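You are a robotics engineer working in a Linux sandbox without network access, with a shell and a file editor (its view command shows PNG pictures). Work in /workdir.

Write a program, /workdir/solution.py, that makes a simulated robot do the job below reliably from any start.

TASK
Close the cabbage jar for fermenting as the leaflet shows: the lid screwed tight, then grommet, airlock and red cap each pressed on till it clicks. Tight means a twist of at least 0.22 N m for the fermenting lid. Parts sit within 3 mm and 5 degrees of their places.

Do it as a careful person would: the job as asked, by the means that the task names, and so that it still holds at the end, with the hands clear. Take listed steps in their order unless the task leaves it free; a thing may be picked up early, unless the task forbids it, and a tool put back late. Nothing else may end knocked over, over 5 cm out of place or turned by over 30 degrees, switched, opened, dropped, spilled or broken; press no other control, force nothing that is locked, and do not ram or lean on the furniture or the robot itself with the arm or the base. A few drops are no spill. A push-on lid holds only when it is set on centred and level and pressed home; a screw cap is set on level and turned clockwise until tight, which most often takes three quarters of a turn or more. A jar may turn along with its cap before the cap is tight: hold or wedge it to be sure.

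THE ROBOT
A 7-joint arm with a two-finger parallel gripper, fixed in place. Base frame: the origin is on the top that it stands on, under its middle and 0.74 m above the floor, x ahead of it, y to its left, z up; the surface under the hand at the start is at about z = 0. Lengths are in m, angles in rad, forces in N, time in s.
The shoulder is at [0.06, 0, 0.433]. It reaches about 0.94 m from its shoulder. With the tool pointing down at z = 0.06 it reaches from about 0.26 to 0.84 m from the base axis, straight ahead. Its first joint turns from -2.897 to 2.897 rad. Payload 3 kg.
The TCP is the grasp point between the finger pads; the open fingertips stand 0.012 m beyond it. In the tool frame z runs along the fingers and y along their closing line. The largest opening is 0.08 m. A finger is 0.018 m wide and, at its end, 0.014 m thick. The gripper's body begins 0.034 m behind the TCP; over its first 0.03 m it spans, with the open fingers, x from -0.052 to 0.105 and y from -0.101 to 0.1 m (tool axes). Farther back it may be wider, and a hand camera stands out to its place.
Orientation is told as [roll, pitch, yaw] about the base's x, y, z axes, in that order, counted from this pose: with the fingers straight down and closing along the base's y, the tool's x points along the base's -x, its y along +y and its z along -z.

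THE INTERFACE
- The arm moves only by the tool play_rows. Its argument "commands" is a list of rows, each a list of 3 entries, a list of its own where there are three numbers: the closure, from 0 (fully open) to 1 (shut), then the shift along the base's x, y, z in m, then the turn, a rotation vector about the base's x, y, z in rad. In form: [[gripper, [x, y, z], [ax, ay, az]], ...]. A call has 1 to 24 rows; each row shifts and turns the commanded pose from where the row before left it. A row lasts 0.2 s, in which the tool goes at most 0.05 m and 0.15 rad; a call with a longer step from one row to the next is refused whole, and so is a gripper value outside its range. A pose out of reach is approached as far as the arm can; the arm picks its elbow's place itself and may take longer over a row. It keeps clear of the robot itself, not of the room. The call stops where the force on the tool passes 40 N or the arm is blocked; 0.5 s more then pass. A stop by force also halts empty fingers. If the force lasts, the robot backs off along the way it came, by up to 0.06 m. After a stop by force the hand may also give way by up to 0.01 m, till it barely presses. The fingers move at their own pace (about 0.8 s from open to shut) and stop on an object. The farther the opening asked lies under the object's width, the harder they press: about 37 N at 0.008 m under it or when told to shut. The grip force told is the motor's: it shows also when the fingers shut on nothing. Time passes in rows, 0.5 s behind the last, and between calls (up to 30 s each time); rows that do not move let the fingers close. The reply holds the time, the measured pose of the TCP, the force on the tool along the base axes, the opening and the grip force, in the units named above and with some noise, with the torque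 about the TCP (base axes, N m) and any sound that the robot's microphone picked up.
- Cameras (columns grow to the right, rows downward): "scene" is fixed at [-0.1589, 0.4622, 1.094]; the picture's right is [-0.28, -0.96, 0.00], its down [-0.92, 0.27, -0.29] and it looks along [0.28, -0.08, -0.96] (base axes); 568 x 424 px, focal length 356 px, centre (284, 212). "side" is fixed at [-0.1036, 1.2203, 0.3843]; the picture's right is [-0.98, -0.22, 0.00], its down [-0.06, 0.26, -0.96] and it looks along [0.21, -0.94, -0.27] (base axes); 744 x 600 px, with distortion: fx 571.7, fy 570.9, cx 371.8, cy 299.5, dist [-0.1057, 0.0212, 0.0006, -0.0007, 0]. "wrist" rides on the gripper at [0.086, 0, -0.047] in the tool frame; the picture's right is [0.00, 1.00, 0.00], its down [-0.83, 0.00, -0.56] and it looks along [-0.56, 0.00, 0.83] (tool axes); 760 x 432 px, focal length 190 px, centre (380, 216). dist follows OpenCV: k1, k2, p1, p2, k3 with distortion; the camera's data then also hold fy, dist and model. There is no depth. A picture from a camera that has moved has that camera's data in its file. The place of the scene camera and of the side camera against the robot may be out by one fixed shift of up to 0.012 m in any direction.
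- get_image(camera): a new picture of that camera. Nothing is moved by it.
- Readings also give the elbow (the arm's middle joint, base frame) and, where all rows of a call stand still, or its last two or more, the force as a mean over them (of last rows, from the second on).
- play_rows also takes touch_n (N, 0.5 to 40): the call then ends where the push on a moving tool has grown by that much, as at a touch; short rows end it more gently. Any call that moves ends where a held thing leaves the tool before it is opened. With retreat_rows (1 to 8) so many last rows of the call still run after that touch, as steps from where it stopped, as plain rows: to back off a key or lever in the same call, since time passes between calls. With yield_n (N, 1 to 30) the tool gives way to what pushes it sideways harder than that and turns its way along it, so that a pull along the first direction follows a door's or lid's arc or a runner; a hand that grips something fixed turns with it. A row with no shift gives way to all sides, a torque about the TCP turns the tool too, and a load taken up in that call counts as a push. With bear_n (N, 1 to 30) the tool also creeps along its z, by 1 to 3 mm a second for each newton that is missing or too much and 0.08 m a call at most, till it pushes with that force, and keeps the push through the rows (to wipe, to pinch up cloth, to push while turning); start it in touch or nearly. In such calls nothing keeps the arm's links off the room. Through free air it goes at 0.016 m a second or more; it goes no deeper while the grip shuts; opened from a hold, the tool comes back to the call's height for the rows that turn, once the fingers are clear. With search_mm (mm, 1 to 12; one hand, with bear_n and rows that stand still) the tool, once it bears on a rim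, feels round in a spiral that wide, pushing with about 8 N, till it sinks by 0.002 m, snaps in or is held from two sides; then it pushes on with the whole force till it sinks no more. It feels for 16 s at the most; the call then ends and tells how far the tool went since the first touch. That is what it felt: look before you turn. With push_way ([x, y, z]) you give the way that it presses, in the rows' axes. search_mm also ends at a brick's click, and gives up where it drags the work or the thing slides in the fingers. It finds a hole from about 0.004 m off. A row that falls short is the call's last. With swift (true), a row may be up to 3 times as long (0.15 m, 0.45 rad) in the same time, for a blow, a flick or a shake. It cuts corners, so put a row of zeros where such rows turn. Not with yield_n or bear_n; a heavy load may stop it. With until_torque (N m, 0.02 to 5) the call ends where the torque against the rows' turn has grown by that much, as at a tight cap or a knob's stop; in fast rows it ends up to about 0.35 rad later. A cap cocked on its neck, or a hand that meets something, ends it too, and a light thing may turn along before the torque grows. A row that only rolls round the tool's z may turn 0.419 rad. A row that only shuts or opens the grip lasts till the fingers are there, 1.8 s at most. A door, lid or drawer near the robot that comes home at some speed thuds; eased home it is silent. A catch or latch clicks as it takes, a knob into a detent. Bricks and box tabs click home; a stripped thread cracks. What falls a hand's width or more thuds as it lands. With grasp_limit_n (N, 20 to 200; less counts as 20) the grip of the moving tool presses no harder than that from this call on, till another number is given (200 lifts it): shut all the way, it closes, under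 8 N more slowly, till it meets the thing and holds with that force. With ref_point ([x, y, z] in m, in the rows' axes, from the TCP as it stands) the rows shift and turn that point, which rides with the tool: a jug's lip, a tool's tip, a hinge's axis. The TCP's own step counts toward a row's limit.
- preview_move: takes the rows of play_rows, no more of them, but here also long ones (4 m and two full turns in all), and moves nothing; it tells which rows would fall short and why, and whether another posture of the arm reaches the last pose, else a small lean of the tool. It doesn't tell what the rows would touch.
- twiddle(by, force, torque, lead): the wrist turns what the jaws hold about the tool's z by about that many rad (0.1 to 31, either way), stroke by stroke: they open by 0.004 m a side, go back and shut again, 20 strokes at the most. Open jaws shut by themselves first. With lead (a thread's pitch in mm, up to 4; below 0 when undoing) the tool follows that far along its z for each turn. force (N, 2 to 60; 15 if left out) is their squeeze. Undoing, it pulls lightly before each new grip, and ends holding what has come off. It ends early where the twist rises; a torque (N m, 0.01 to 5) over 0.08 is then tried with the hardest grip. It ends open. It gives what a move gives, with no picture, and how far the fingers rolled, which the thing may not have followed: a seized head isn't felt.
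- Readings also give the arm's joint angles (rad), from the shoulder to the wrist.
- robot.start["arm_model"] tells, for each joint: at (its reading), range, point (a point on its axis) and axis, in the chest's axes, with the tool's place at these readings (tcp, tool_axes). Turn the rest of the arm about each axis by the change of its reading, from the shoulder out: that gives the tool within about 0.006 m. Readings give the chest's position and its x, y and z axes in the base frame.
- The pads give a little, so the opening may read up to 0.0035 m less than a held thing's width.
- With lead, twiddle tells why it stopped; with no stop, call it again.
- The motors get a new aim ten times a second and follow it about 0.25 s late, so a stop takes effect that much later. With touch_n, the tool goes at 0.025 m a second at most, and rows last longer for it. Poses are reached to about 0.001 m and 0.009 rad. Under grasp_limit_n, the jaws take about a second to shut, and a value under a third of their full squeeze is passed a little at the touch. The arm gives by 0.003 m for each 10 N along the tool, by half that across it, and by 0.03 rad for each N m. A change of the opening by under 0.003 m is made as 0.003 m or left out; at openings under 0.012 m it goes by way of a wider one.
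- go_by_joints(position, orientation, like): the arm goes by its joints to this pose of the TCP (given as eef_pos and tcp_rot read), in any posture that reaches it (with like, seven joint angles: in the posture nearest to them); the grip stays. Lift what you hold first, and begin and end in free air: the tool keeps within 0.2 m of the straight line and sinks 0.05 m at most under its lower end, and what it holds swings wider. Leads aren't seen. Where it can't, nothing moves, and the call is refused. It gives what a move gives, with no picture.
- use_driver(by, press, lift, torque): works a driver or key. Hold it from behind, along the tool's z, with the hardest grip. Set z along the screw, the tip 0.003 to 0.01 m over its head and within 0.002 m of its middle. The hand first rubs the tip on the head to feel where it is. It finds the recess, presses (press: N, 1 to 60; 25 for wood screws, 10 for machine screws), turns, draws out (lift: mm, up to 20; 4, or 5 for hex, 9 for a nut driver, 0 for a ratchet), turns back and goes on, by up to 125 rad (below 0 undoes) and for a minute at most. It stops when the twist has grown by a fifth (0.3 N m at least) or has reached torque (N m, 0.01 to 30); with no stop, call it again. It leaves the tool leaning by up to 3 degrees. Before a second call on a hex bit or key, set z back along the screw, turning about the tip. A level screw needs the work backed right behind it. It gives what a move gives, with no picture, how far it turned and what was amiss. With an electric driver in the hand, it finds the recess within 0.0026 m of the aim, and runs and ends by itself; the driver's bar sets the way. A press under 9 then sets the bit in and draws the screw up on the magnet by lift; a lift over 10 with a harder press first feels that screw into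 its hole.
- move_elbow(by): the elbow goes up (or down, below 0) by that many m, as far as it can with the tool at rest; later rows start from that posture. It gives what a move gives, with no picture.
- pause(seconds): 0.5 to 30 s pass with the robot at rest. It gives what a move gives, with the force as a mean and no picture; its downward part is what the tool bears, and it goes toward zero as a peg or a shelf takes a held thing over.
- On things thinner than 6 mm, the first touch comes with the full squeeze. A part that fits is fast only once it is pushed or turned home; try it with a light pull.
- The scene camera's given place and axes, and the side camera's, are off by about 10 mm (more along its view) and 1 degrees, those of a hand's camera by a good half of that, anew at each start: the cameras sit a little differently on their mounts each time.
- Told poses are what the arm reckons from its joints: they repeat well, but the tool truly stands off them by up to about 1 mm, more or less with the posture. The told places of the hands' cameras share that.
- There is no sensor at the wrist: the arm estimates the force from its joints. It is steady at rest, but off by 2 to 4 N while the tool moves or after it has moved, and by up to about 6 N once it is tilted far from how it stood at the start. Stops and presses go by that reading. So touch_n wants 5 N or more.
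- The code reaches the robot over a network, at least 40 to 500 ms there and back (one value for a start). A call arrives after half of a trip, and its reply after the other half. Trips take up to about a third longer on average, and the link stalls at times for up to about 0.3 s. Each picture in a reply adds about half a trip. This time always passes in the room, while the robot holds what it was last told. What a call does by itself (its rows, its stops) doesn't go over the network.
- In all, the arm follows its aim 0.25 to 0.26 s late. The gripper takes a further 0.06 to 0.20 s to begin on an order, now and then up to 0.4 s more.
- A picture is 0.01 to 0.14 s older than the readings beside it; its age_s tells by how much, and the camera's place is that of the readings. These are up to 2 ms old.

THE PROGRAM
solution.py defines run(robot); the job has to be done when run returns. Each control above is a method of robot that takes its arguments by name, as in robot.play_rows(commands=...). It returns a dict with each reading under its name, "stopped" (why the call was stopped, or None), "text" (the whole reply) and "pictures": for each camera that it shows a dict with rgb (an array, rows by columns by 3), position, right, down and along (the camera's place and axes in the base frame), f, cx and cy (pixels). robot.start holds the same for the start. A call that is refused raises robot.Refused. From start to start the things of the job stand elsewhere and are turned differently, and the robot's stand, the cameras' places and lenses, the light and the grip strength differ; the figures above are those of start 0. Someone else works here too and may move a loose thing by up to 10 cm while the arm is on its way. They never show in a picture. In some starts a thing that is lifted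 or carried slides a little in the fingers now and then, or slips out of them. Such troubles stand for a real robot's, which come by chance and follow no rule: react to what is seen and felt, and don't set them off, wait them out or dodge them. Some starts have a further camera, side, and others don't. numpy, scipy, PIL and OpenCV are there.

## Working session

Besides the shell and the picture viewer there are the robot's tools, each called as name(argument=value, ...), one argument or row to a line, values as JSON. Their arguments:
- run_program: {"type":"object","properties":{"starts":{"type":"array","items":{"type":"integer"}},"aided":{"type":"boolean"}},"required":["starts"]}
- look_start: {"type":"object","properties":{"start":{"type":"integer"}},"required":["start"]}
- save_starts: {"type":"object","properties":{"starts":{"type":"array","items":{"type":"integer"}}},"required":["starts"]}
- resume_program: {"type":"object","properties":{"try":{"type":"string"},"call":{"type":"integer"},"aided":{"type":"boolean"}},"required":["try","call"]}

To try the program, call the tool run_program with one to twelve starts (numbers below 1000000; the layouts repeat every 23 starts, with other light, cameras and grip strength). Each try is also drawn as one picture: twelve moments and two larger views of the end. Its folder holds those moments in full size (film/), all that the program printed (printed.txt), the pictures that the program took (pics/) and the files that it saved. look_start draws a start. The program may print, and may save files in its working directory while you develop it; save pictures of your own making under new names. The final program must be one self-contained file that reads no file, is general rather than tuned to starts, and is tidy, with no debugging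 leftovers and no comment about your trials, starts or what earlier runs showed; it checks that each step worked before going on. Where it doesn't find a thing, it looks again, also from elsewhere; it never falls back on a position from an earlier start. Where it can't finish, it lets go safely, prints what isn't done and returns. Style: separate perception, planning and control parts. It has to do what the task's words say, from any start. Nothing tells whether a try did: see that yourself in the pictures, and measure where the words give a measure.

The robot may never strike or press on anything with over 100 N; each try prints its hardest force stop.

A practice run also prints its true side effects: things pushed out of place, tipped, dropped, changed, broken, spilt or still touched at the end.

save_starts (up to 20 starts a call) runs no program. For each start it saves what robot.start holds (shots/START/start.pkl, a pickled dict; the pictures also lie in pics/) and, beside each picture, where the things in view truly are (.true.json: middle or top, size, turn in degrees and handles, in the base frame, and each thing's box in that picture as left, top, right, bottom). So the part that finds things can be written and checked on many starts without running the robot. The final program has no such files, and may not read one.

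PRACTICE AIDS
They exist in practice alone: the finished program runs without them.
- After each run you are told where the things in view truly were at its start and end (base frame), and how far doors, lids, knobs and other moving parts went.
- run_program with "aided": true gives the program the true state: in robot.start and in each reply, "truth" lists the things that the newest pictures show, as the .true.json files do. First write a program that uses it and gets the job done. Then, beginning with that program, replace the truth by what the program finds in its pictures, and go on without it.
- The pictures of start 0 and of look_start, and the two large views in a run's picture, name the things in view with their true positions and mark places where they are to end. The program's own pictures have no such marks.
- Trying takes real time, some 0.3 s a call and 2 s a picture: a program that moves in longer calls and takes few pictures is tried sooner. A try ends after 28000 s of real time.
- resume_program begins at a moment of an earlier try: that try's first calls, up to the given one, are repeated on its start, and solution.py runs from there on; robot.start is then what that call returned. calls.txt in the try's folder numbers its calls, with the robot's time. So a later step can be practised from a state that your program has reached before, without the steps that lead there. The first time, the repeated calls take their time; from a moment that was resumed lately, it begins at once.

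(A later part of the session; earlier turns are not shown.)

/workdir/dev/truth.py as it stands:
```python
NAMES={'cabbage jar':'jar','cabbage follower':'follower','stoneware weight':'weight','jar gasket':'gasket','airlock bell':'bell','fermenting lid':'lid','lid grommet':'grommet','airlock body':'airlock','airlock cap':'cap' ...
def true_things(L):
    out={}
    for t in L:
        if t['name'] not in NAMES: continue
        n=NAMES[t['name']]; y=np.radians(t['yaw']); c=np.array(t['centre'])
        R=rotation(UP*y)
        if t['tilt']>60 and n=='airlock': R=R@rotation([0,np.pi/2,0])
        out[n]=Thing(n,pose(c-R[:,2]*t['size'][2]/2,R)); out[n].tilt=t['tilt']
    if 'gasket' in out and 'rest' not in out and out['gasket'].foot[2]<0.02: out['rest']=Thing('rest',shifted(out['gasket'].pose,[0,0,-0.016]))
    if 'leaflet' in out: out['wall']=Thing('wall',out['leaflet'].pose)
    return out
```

```bash
cd /workdir; wc -l src/*; cat dev/mk.sh; cat dev/probe_fall.py; cat src/e_job.py
```

```text
   96 src/a_geometry.py
  116 src/a_world.py
  120 src/b1_view.py
   91 src/b2_find.py
  141 src/b3_fit.py
  213 src/b4_scene.py
  108 src/c_kin.py
  165 src/c_plan.py
  186 src/c_tasks.py
   37 src/c_views.py
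  155 src/d_arm.py
  435 src/e_job.py
 1863 total
#!/bin/bash
# "mk.sh" builds the plain program, "mk.sh log" adds development logging
cd /workdir
if [ "$1" = log ]; then cat src/*.py dev/truth.py dev/log.py $2 > solution.py; else cat src/*.py > solution.py; fi
python3 -c "import ast;ast.parse(open('solution.py').read())"; wc -l solution.py
_take=Job.take; _dropped=set()
def _take2(job,name,grips):
    _take(job,name,grips); arm=job.arm
    if name in _dropped or name not in ('grommet','cap','bell','gasket','follower'): return
    _dropped.add(name); rng=np.random.default_rng(int(abs(arm.tool[0,3])*1e5)); big=name in ('follower','weight','gasket','lid')
    on=[t for n,t in job.things.items() if n in ('block','rest') and 0.33<np.hypot(*t.foot[:2])<0.72]
    if on and rng.uniform()<(0.8 if big else 0.3): spot=on[rng.integers(len(on))].foot*(1,1,0)+heading(rng.uniform(0,6.28))*rng.uniform(0.02,0.06)
    else: spot=free_spots(job.planner,job.rested,job.place.known_table)[0]
    hold=job.place.present_hold(); L=job.rested
    base=pose(UP*(0.10 if big else 0.13),rotation(arm.tool[:3,1]*rng.uniform(0.3,0.6)*rng.choice([-1,1])*(0.3 if big else 1)))@shifted(L.pose,-L.middle)
    mv=job.planner.rank([Move((pose(spot,rotation(UP*a))@base)@hold.tool,0.08,0.0) for a in np.radians(np.arange(0,360,20))],[name])
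    if not mv: return
    job.place.go(mv); arm.open_to(arm.opening+0.02); arm.hold(5)
    raise Setback('FORCED DROP')
Job.take=_take2
# =============================================================================
# The job
# =============================================================================

class Workplace:
    """The arm, its camera and what they have found on the table."""

    def __init__(self, robot):
        self.arm = Arm(robot)
        self.camera = Camera(robot.start["pictures"]["wrist"], self.arm.tool)
        self.things = {}
        self.planner = Planner(Kinematics(robot.start), self.things)
        self.known_table = []
        self.held = None

    @property
    def load(self):
        """The held part where it is now."""
        return Thing(self.held.name, self.arm.tool @ self.held.pose)

    def hold(self, thing):
        """Books a part as held where it is now."""
        self.held = Thing(thing.name, inverse(self.arm.tool) @ thing.pose)

    def present_hold(self):
        return Hold(inverse(self.held.pose), self.arm.opening)

    def release(self):
        """Books the held part as resting where it is now."""
        if self.held:
            self.things[self.held.name], self.held = self.load, None

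    def go(self, moves):
        """Travels to the entry of the best move that the arm agrees to, and returns that move."""
        for variant, index in enumerate((0, 1, 3, 7, 15, 31) if moves else ()):
            move = moves[index % len(moves)]
            if self.held is None:
                self.arm.open_to(move.opening)
            path = self.planner.route(self.arm.joints, move.entry_joints, self.arm.opening, self.held, variant % 3)
            if path and all(self._follow(posture) for posture in path):
                self.arm.settle(move.entry, within=0.001)
                return move
        raise Setback("the arm finds no way there")

    def _follow(self, posture):
        hops = int(np.ceil(np.abs(posture - self.arm.joints).max() - 0.003))
        return all(self.arm.swing(joints, self.planner.arm.forward(joints)[0])
                   for joints in np.linspace(self.arm.joints, posture, hops + 1)[1:])

    def look(self):
        return View(self.camera, self.arm.picture(), self.arm.opening)

    def look_from(self, stations):
        """A view from each station that the arm gets to."""
        views = []
        for moves in stations:
            with suppress(Setback):
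                self.go(moves)
                views.append(self.look())
        if not views:
            raise Setback("the arm gets to no place to look from")
        return views

    def look_at(self, point, height, yaws):
        return self.look_from(plan_close_views(self.planner, point, height, yaws, 0.08))

    def around(self, *names):
        """What may hide the named things from the camera."""
        things = list(self.things.values()) + ([self.load] if self.held else [])
        return [thing for thing in things if thing.name not in names + ("wall",)]

    def survey(self):
        """Finds everything on the table, looking from further places until nothing is missing."""
        views = self.look_from(plan_panorama(self.planner, bearing_of(self.arm.tool[:3, 3]), 0.08))
        self.things.update(sketch_table(views))
        bearing = bearing_of(sum((thing.foot for thing in self.things.values() if thing.name in TUBES), heading(0) / 100))
        for aside in (0, -0.6, 0.6):
            views += self.look_from(plan_overview(self.planner, bearing + aside, 0.08))
            if calibrate(views):
                found = read_table(views)
                self.things.clear()
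                self.things.update(found)
                if found.keys() >= LOOKS.keys():
                    break
        missing = [name for name in TUBES if name not in self.things or self.things[name].doubt]
        if missing:
            raise Setback(f"not found: {', '.join(missing)}")
        self.known_table = [thing.foot for thing in self.things.values() if thing.name != "wall"]


class Job:
    """Puts the parts on the jar one by one, and retries a step that went wrong."""

    ATTEMPTS = 8

    def __init__(self, robot):
        self.place = Workplace(robot)
        self.arm, self.things, self.planner = self.place.arm, self.place.things, self.place.planner
        self.done = []
        self.rested = None  # the held part as it rested before it was taken
        self.taken = None   # the held part as it sat in the hand at first
        self.setbacks_in_hand = 0
        self.pad_offsets = [0.0]  # where along the closing line hard parts were seen to be centred

    def assemble(self, name):
        for attempt in range(self.ATTEMPTS):
            try:
                if attempt:
                    self.recover(name)
                if not self.is_in_place(name):
                    self.fetch(name)
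                    self.set_on_jar(name)
                    self.inspect(name)
                if name == "lid":
                    self.screw_lid()
                foot = self.things["follower" if name in INSIDE else "jar"].foot
                self.things[name] = Thing(name, pose([*foot[:2], SEAT[name]]))
                self.press_home(name)
                self.done.append(name)
                return
            except Setback as setback:
                print(f"{name}: {setback}")
        raise Setback(f"the {name} did not get to its place")

    def is_in_place(self, name):
        """Whether a part was last seen level and centred on the jar, and low enough."""
        thing = self.things.get(name)
        return bool(thing) and is_down(thing) and distance_aside(thing, place_on_jar(self.things, name, 0)) < 0.006

    # --- taking a part ---

    def fetch(self, name):
        """Gets a part into the hand in a hold that suits the jar, by way of a free spot if need be."""
        for _ in range(3):
            if self.place.held:
                return
            if name not in self.things:
                raise Setback("it is not in sight")
            grips, direct = plan_grips(self.planner, self.things[name])
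            self.take(name, grips)
            if not direct:
                self.set_down()
                self.find_again(name, self.things[name].middle)
        if not self.place.held:
            raise Setback("no hold on it suits the jar")

    def take(self, name, grips):
        """Grips a part and lifts it."""
        move = self.place.go(grips)
        grip = inverse(self.things[name].pose) @ move.tool
        goal = self.confirm_rest(name).pose @ grip @ pose([0, -np.median(self.pad_offsets), 0])
        self.arm.settle(shifted(goal, UP * move.rise), within=0.001)
        if self.arm.line(goal, step=0.004, touch_n=8):
            raise Setback("the hand met something on its way down")
        self.arm.settle(goal)
        self.arm.grip(move.hold.width, HANDLING[name].squeeze)
        self.place.hold(self.things.pop(name))
        self.rested, self.taken, self.setbacks_in_hand = self.place.load, self.place.held, 0
        self.check_hold(self.place.look(), freedom_at_rest(self.rested) / 3)
        self.rested = self.place.load
        if name in ("follower", "weight", "lid"):
            self.pad_offsets.append(self.place.held.foot[1])
        if self.arm.lift(move.rise):
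            raise Setback("it does not come up")

    def confirm_rest(self, name):
        """Measures anew where a part rests, which must be about where it was seen last."""
        view, before, others = self.place.look(), self.things[name], self.place.around(name)
        if not is_hidden(view, before, others):
            thing, confirmed = best_fit([view], rivals_of(before), freedom_at_rest(before), others, 0.005)
            if confirmed < 0.3 or np.linalg.norm(thing.middle - before.middle) > 0.008:
                raise Setback("it is not where it was")
            self.things[name] = thing
        return self.things[name]

    def check_hold(self, view, freedom=None):
        """Measures how the held part sits between the fingers."""
        tool = self.arm.tool
        load = as_gripped(self.place.load, tool, self.arm.opening)
        others = self.place.around(load.name)
        if not self.arm.grips(HANDLING[load.name].width):
            raise Setback("it is not in the hand")
        if is_hidden(view, load, others):
            return
        freedom = freedom_in_hand(tool, load) if freedom is None else freedom
        seen, confirmed = best_fit([view], [load], freedom, others, 0.006)
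        if confirmed < 0.5:
            starts = [load, replace(load, pose=tool @ self.taken.pose)] + rivals_in_hand(tool, load)
            seen, confirmed = best_fit([view], starts, freedom, others, 0.006)
        if confirmed < 0.25:
            raise Setback("it is not seen between the fingers")
        self.place.hold(seen)

    def set_down(self):
        """Sets the held part on a free spot, as it rested before."""
        hold = self.place.present_hold()
        move = self.place.go(plan_set_down(self.planner, self.rested, hold, self.place.known_table))
        with suppress(Setback):
            self.check_hold(self.place.look())
        slid = move.tool @ (inverse(hold.tool) - self.place.held.pose)
        self.arm.feel_down(shifted(move.tool, UP * (slid[2, 3] - 0.002)))
        self.let_go(move.rise)

    def let_go(self, rise):
        self.place.release()
        self.arm.open_to(self.arm.opening + NARROW_SPARE)
        self.arm.lift(rise)

    # --- putting it on the jar ---

    def set_on_jar(self, name):
        for _ in range(3):
            move = self.place.go(plan_settings(self.planner, name, {self.place.present_hold(): 0.0}))
            self.sight(name)
            if tilt_of(self.place.load.pose) < 0.07:
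                break
        self.arm.settle(self.aim(name, HANDLING[name].let_go + move.rise), within=0.001)
        if self.arm.line(self.aim(name, hover_height(name)), step=0.003, touch_n=7):
            raise Setback("it met something above the jar")
        self.sight(name)
        if HANDLING[name].fall:
            self.lower_over_rim(name)
        else:
            self.lower_to_rest(name)
        self.let_go(move.rise)

    def lower_to_rest(self, name):
        """Lowers the held part by touch; if it meets a rim, a light push and then a search guide it in."""
        level = HANDLING[name].rest
        self.arm.settle(self.aim(name, hover_height(name)))
        if not self.arm.feel_down(self.aim(name, level - 0.006)):
            raise Setback("it found nothing to rest on")
        for search in ({}, {"search_mm": 4}):
            if self.place.load.foot[2] > level + 0.004:
                self.arm.hold(5, bear_n=7, push_way=[0, 0, -1], **search)
        if self.place.load.foot[2] > level + 0.004:
            raise Setback("it caught on an edge")

    def lower_over_rim(self, name):
        """Lowers the held part to where it is let go; if it meets a rim, it tries again a little to one side."""
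        level = HANDLING[name].let_go
        for aside in [np.zeros(3), *circle(0.0015, 0, 6)]:
            self.arm.settle(shifted(self.aim(name, hover_height(name)), aside))
            touched = self.arm.feel_down(shifted(self.aim(name, level), aside))
            if not touched or self.place.load.foot[2] < level + 0.002:
                return
            self.arm.lift(0.005)
        raise Setback("it caught on an edge")

    def sight(self, name):
        """Measures the held part and the jar under it in one picture."""
        view = self.place.look()
        self.check_hold(view)
        self.confirm_stack([view], name)

    def confirm_stack(self, views, name):
        """Measures anew where the jar stands, by the topmost things on it that fit tightly."""
        stack = stacked_before(name)
        marks = ["airlock"] if "airlock" in stack else [mark for mark in ("lid", "grommet") if mark in stack] or ["jar"]
        fitted, confirmed = fit(views, [self.things[mark] for mark in marks], SLIDING / 4,
                                self.place.around(*marks), 0.003, jointly=True)
        shift = fitted[0].foot - self.things[marks[0]].foot
        if np.fmax.reduce(confirmed) < 0.2 or np.linalg.norm(shift) > 0.006:
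            raise Setback("the jar is not where it was")
        self.shift_stack(name, shift)

    def shift_stack(self, name, shift):
        """Books the jar and all that is on it before the named part as shifted over the table."""
        for below in stacked_before(name):
            self.things[below] = Thing(below, shifted(self.things[below].pose, shift * (1, 1, 0)))

    def aim(self, name, height):
        """The tool pose, next to the present one, that has the held part upright over its place."""
        load = self.place.load
        levelled = turn_onto(load.axis, UP) if tilt_of(load.pose) > 0.025 else np.eye(3)
        target = pose(place_on_jar(self.things, name, height).foot, levelled @ load.pose[:3, :3])
        return target @ inverse(self.place.held.pose)

    def inspect(self, name):
        """Checks that a part that was let go has come to rest in its place."""
        self.find_on_jar(self.look_at_jar(name), name)
        if not self.is_in_place(name):
            raise Setback("it does not sit right")

    def look_at_jar(self, name):
        height = max(HANDLING[name].rest + length_of(name), 0.15) + 0.06
        return self.place.look_at(self.things["jar"].foot, height, (-60, 60))

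    def find_on_jar(self, views, name):
        """Finds a part about its place on the jar; a lid that is down hides the jar, and so tells where that is."""
        self.things.pop(name, None)
        thing = find_near(views, place_on_jar(self.things, name, HANDLING[name].rest), self.place.around(name))
        if thing:
            self.things[name] = thing
            if name == "lid" and is_down(thing):
                self.shift_stack(name, thing.foot - self.things["jar"].foot)

    # --- making it fast ---

    def screw_lid(self):
        """Turns the lid until the twist has risen twice, and feels whether it has gone all the way down."""
        handling = HANDLING["lid"]
        move = self.place.go(plan_over(self.planner, self.things["lid"], handling.tips, handling.width + SPARE))
        tight = 0
        for turns in range(7):
            if not self.arm.feel_down(shifted(self.arm.tool, UP * (move.tool[2, 3] - 0.014 - self.arm.tool[2, 3]))):
                raise Setback("the fingers do not find it")
            foot = self.arm.tool[2, 3] - FINGERTIP - TUBES["lid"][0][3]
            self.arm.lift(0.003)
            if tight == 2 or turns == 6:
                break
            tight = tight + 1 if self.arm.twist(2 * np.pi) else 0
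        if tight < 2:
            raise Setback("it does not get tight")
        if foot > SEAT["lid"] + 0.004:
            self.arm.twist(-2 * np.pi)
            raise Setback("it has stopped too high")
        self.arm.lift(0.03)

    def press_home(self, name):
        """Presses on the topmost push fit until each one so far has clicked in and none has come out again."""
        fits = [part for part in stacked_before(name) + [name] if part in PRESSED]
        for attempt in range(4):
            if self.arm.catches >= len(fits):
                return
            top = self.things[fits[-1]]
            if attempt:
                self.reseat(top)
            move = self.place.go(plan_over(self.planner, top, length_of(top.name), PRESSED[top.name]))
            self.arm.settle(shifted(move.tool, UP * 0.012))
            touched = self.arm.feel_down(shifted(move.tool, -UP * 0.004))
            if self.arm.tool[2, 3] > move.tool[2, 3] + 0.006:
                raise Setback("it stands too high")
            if touched and self.arm.catches < len(fits):
                self.arm.press(30)
            self.arm.lift(0.03)
        if self.arm.catches < len(fits):
            raise Setback("it did not click")

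    def reseat(self, thing):
        """Lifts a part a little and sets it back, so that a catch that has come out can take again."""
        handling = HANDLING[thing.name]
        move = self.place.go(plan_over(self.planner, thing, handling.tips + 0.002, handling.width + NARROW_SPARE))
        if self.arm.line(move.tool, step=0.003, touch_n=7):
            raise Setback("the hand met something on its way down")
        self.arm.grip(handling.width, handling.squeeze)
        self.arm.line(shifted(self.arm.tool, UP * 0.005), step=0.001)
        self.arm.feel_down(shifted(move.tool, UP * 0.001))
        self.let_go(move.rise)

    # --- after a setback ---

    def recover(self, name):
        """Draws the hand back and finds the jar and the part anew; a part that troubles twice is taken anew."""
        self.draw_back()
        self.setbacks_in_hand += 1
        if self.place.held and self.setbacks_in_hand > 1:
            self.set_down()
        near = self.things[name].middle if name in self.things else self.arm.tool[:3, 3]
        at_jar = np.linalg.norm((near - self.things["jar"].foot)[:2]) < 0.09
        views = self.find_jar_again(name) if at_jar else []
        if not self.place.held:
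            self.things.pop(name, None)
            if at_jar:
                self.find_on_jar(views, name)
            if name not in self.things:
                self.find_again(name, near)

    def draw_back(self):
        """Frees an empty hand, or keeps hold of a part, and rises."""
        if self.place.held and not self.arm.grips(HANDLING[self.place.held.name].width):
            self.place.release()
        if not self.place.held:
            self.arm.open_to(self.arm.opening + NARROW_SPARE)
        self.arm.lift(0.05)

    def find_jar_again(self, name):
        """Finds the jar by the plainest thing on it, wherever it has been pushed; returns the views."""
        views = self.look_at_jar(name)
        with suppress(Setback):
            self.confirm_stack(views, name)
            return views
        stack = stacked_before(name) + [name] * (self.place.held is None)
        foot, others = self.things["jar"].foot, self.place.around(*stack)
        for mark in [mark for mark in ("lid", "gasket", "weight", "jar") if mark in stack]:
            stance = pose(UP * (HANDLING[mark].rest if mark == name else SEAT.get(mark, 0)))
            found = find(views, mark, Grid(foot, 0.2, 0.003), others, [([stance], SLIDING)])
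            if found:
                self.shift_stack(name, found.foot - foot)
                break
        return views

    def find_again(self, name, near):
        """Looks for a part from above and then from close by, first around a point and then wherever it may be."""
        self.things.pop(name, None)
        for spot in self.likely_spots(name, near):
            views = self.place.look_at(spot, max(spot[2] + 0.1, 0.22), (-80, 0, 80))
            rough = find_fallen(views, name, Grid(spot, 0.17, 0.002), self.things.values())
            if rough:
                self.things[name] = rough
                views = self.place.look_at(rough.middle, rough.middle[2] + radius_of(name) + 0.05, (-80, 0, 80))
                grid = Grid(rough.middle, length_of(name) + radius_of(name) + 0.02, 0.001)
                self.things[name] = find_fallen(views, name, grid, self.things.values()) or rough
                return

    def likely_spots(self, name, near):
        yield near
        views = self.place.look_from(plan_panorama(self.planner, bearing_of(near), 0.08))
        for thing, _ in locate(views, name, stances_of(name)[-1 if name == "gasket" else 0][0], WHOLE_TABLE,
                               self.place.around(), 3):
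            yield thing.middle

    def withdraw(self):
        """Leaves the hand empty and clear of everything."""
        with suppress(Setback):
            self.draw_back()
            if self.place.held:
                self.set_down()
        with suppress(Setback):
            if self.place.held:
                self.arm.feel_down(shifted(self.arm.tool, -UP * self.arm.tool[2, 3]))
                self.let_go(PICK_RISE)
            self.place.go(plan_view(self.planner, bearing_of(self.arm.tool[:3, 3]), 0.4, 0.38, 0, 0, 0.08))


def run(robot):
    job = Job(robot)
    try:
        job.place.survey()
        for name in ORDER:
            job.assemble(name)
        print("The jar is closed.")
    except Setback as setback:
        print(f"Stopped: {setback}. Not done: {', '.join(name for name in ORDER if name not in job.done)}.")
    job.withdraw()
```

```bash
cd /workdir; cat src/a_geometry.py src/a_world.py
```

```text
"""Closes the cabbage jar as its leaflet shows.

Order of assembly: follower, weight, gasket, lid, grommet, airlock, bell, red cap.
The file has five parts: geometry, perception, planning, control and the job itself.
Poses are 4 x 4 matrices in the base frame; lengths are in metres.
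"""
from contextlib import suppress
from dataclasses import dataclass, field, replace
from functools import cached_property
from itertools import pairwise, product

import cv2
import numpy as np
from scipy.spatial.transform import Rotation

# =============================================================================
# Geometry
# =============================================================================

UP = np.array([0.0, 0.0, 1.0])
TOOL_DOWN = np.diag([-1.0, 1.0, -1.0])


def unit(v):
    v = np.asarray(v, float)
    return v / np.maximum(np.linalg.norm(v, axis=-1, keepdims=True), 1e-12)


def rotation(vector):
    return Rotation.from_rotvec(vector).as_matrix()


def rotation_vector(matrix):
    return Rotation.from_matrix(matrix).as_rotvec()


def heading(angle):
    return np.array([np.cos(angle), np.sin(angle), 0.0])


def angle_between(a, b):
    return float(np.arccos(np.clip(unit(a) @ unit(b), -1.0, 1.0)))


def turn_onto(a, b):
    """The smallest rotation that takes direction a to direction b."""
    axis = np.cross(a, b)
    if np.linalg.norm(axis) < 1e-9:
        axis = np.cross(a, [0.3, 0.8, 0.5])
    return rotation(unit(axis) * angle_between(a, b))


def pose(position=(0, 0, 0), axes=None):
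    matrix = np.eye(4)
    matrix[:3, 3] = position
    if axes is not None:
        matrix[:3, :3] = axes
    return matrix


def inverse(matrix):
    return pose(-matrix[:3, :3].T @ matrix[:3, 3], matrix[:3, :3].T)


def transform(matrix, points):
    return np.asarray(points) @ matrix[:3, :3].T + matrix[:3, 3]


def shifted(matrix, shift):
    return pose(matrix[:3, 3] + shift, matrix[:3, :3])


def spun(matrix, angle):
    """A pose turned about its own z axis."""
    return matrix @ pose(axes=rotation(UP * angle))


def pose_gap(a, b):
    """The shift and the turn, in base axes, that lead from pose a to pose b."""
    return b[:3, 3] - a[:3, 3], rotation_vector(b[:3, :3] @ a[:3, :3].T)


def blend(a, b, share):
    shift, turn = pose_gap(a, b)
    return pose(a[:3, 3] + share * shift, rotation(share * turn) @ a[:3, :3])


def tilt_of(matrix):
    return angle_between(matrix[:3, 2], UP)


def circle(radius, height, count):
    angles = np.arange(count) * 2 * np.pi / count
    return np.c_[radius * np.cos(angles), radius * np.sin(angles), np.full(count, height)]


# Round things as stacked tubes (inner radius, outer radius, bottom, top) along their own z.
TUBES = {
    "jar": [(0.060, 0.0625, 0, 0.150), (0.060, 0.072, 0.126, 0.131), (0, 0.060, 0, 0.092)],
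    "follower": [(0, 0.0575, 0, 0.006), (0, 0.008, 0.006, 0.045)],
    "weight": [(0.0088, 0.045, 0.002, 0.013), (0.0088, 0.0193, 0.013, 0.028)],
    "gasket": [(0.065, 0.072, 0.001, 0.0045)],
    "lid": [(0.0083, 0.0697, 0, 0.021), (0.0083, 0.0192, 0.021, 0.0372)],
    "grommet": [(0.005, 0.0078, 0.002, 0.011), (0.005, 0.0125, 0.011, 0.0178)],
    "airlock": [(0, 0.0047, 0, 0.018), (0, 0.0178, 0.018, 0.078)],
    "bell": [(0, 0.0103, 0.0005, 0.035)],
    "cap": [(0, 0.021, 0.001, 0.012)],
}
# Other things as boxes (lower corner, upper corner) in their own axes; the wall's are the leaflet's.
BOXES = {
    "block": [((-0.060, -0.025, 0), (0.060, 0.025, 0.024))],
    "rest": [((-0.085, -0.050, 0), (0.085, 0.050, 0.004)),
             ((-0.045, -0.070, 0), (-0.035, 0.070, 0.016)),
             ((0.035, -0.070, 0), (0.045, 0.070, 0.016))],
    "leaflet": [((-0.21, -0.0965, 0), (0.21, 0.0965, 0.265))],
    "wall": [((-3, 0.18, -1), (3, 1, 0.6))],
}
# The leaflet's face leans back from the front of its box to a ridge at this y.
LEAFLET_RIDGE = 0.056
# The robot's own stand: plate and foot, then pedestal, column and camera pole as (x, y, tube).
STAND_BOXES = [((-0.195, -0.120, 0.07), (0.146, 0.220, 0.10)), ((-0.095, -0.095, 0.10), (0.10, 0.095, 0.19))]
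STAND_TUBES = [(0, 0, (0, 0.12, 0, 0.07)), (0.06, 0, (0, 0.075, 0.1, 0.38)), (-0.16, 0.19, (0, 0.045, 0.1, 1.3))]
SHOULDER_RADIUS = 0.12
# A finger as boxes: half width, inner and outer face from the pad, and extent along the tool's z.
FINGER_BOXES = [(0.0095, -0.001, 0.0145, -0.010, 0.0125), (0.011, 0.002, 0.027, -0.034, -0.008)]

ORDER = ["follower", "weight", "gasket", "lid", "grommet", "airlock", "bell", "cap"]
# Height of each part's lower end over the table once it is in its place.
SEAT = {"follower": 0.092, "weight": 0.0975, "gasket": 0.130, "lid": 0.134,
        "grommet": 0.162, "airlock": 0.162, "bell": 0.190, "cap": 0.231}
INSIDE = ("follower", "weight")
REST_HEIGHT = 0.016
BLOCK_HOLE_FLOOR = 0.006
FARTHEST, EASY_REACH = 1.05, 0.47


def length_of(name):
    return max(tube[3] for tube in TUBES[name])


def radius_of(name):
    return max(tube[1] for tube in TUBES[name])


@dataclass(eq=False)
class Thing:
    name: str
    pose: np.ndarray
    doubt: float = 0.0
    squash: np.ndarray = field(default_factory=lambda: np.eye(3))  # how a grip deforms it, in its own axes

    @property
    def foot(self):
        return self.pose[:3, 3]

    @property
    def axis(self):
        return self.pose[:3, 2]

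    @property
    def middle(self):
        return self.foot + (self.axis * length_of(self.name) / 2 if self.name in TUBES else 0)


def stands_upright(thing):
    return tilt_of(thing.pose) < 0.9


def distance_aside(a, b):
    return float(np.linalg.norm((a.middle - b.middle)[:2]))


def box_corners(box):
    return np.array(np.meshgrid(*np.transpose(box))).reshape(3, -1).T


def leaflet_face():
    (left, front, _), (right, _, top) = BOXES["leaflet"][0]
    return np.array([[left, front, 0], [right, front, 0], [right, LEAFLET_RIDGE, top], [left, LEAFLET_RIDGE, top]])


def tube_distance(points, tube):
    inner, outer, bottom, top = tube
    radius = np.hypot(points[..., 0], points[..., 1])
    across = np.maximum(radius - outer, inner - radius) if inner else radius - outer
    along = np.maximum(points[..., 2] - top, bottom - points[..., 2])
    return np.hypot(np.maximum(across, 0), np.maximum(along, 0)) + np.minimum(np.maximum(across, along), 0)


def box_distance(points, box):
    beyond = np.maximum(box[0] - points, points - box[1])
    return np.linalg.norm(np.maximum(beyond, 0), axis=-1) + np.minimum(beyond.max(-1), 0)


def thing_distance(points, thing):
    local = transform(inverse(thing.pose), points)
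    if thing.name in TUBES:
        distance = np.min([tube_distance(local, tube) for tube in TUBES[thing.name]], axis=0)
    else:
        distance = np.min([box_distance(local, box) for box in BOXES[thing.name]], axis=0)
    if thing.name == "leaflet":
        foot, _, _, ridge = leaflet_face()
        distance = np.maximum(distance, (local - foot) @ unit(np.cross([1, 0, 0], ridge - foot)))
    return distance - thing.doubt


def stand_distance(points):
    distances = [box_distance(points, box) for box in STAND_BOXES]
    distances += [tube_distance(points - [x, y, 0], tube) for x, y, tube in STAND_TUBES]
    return np.min(distances, axis=0)
```

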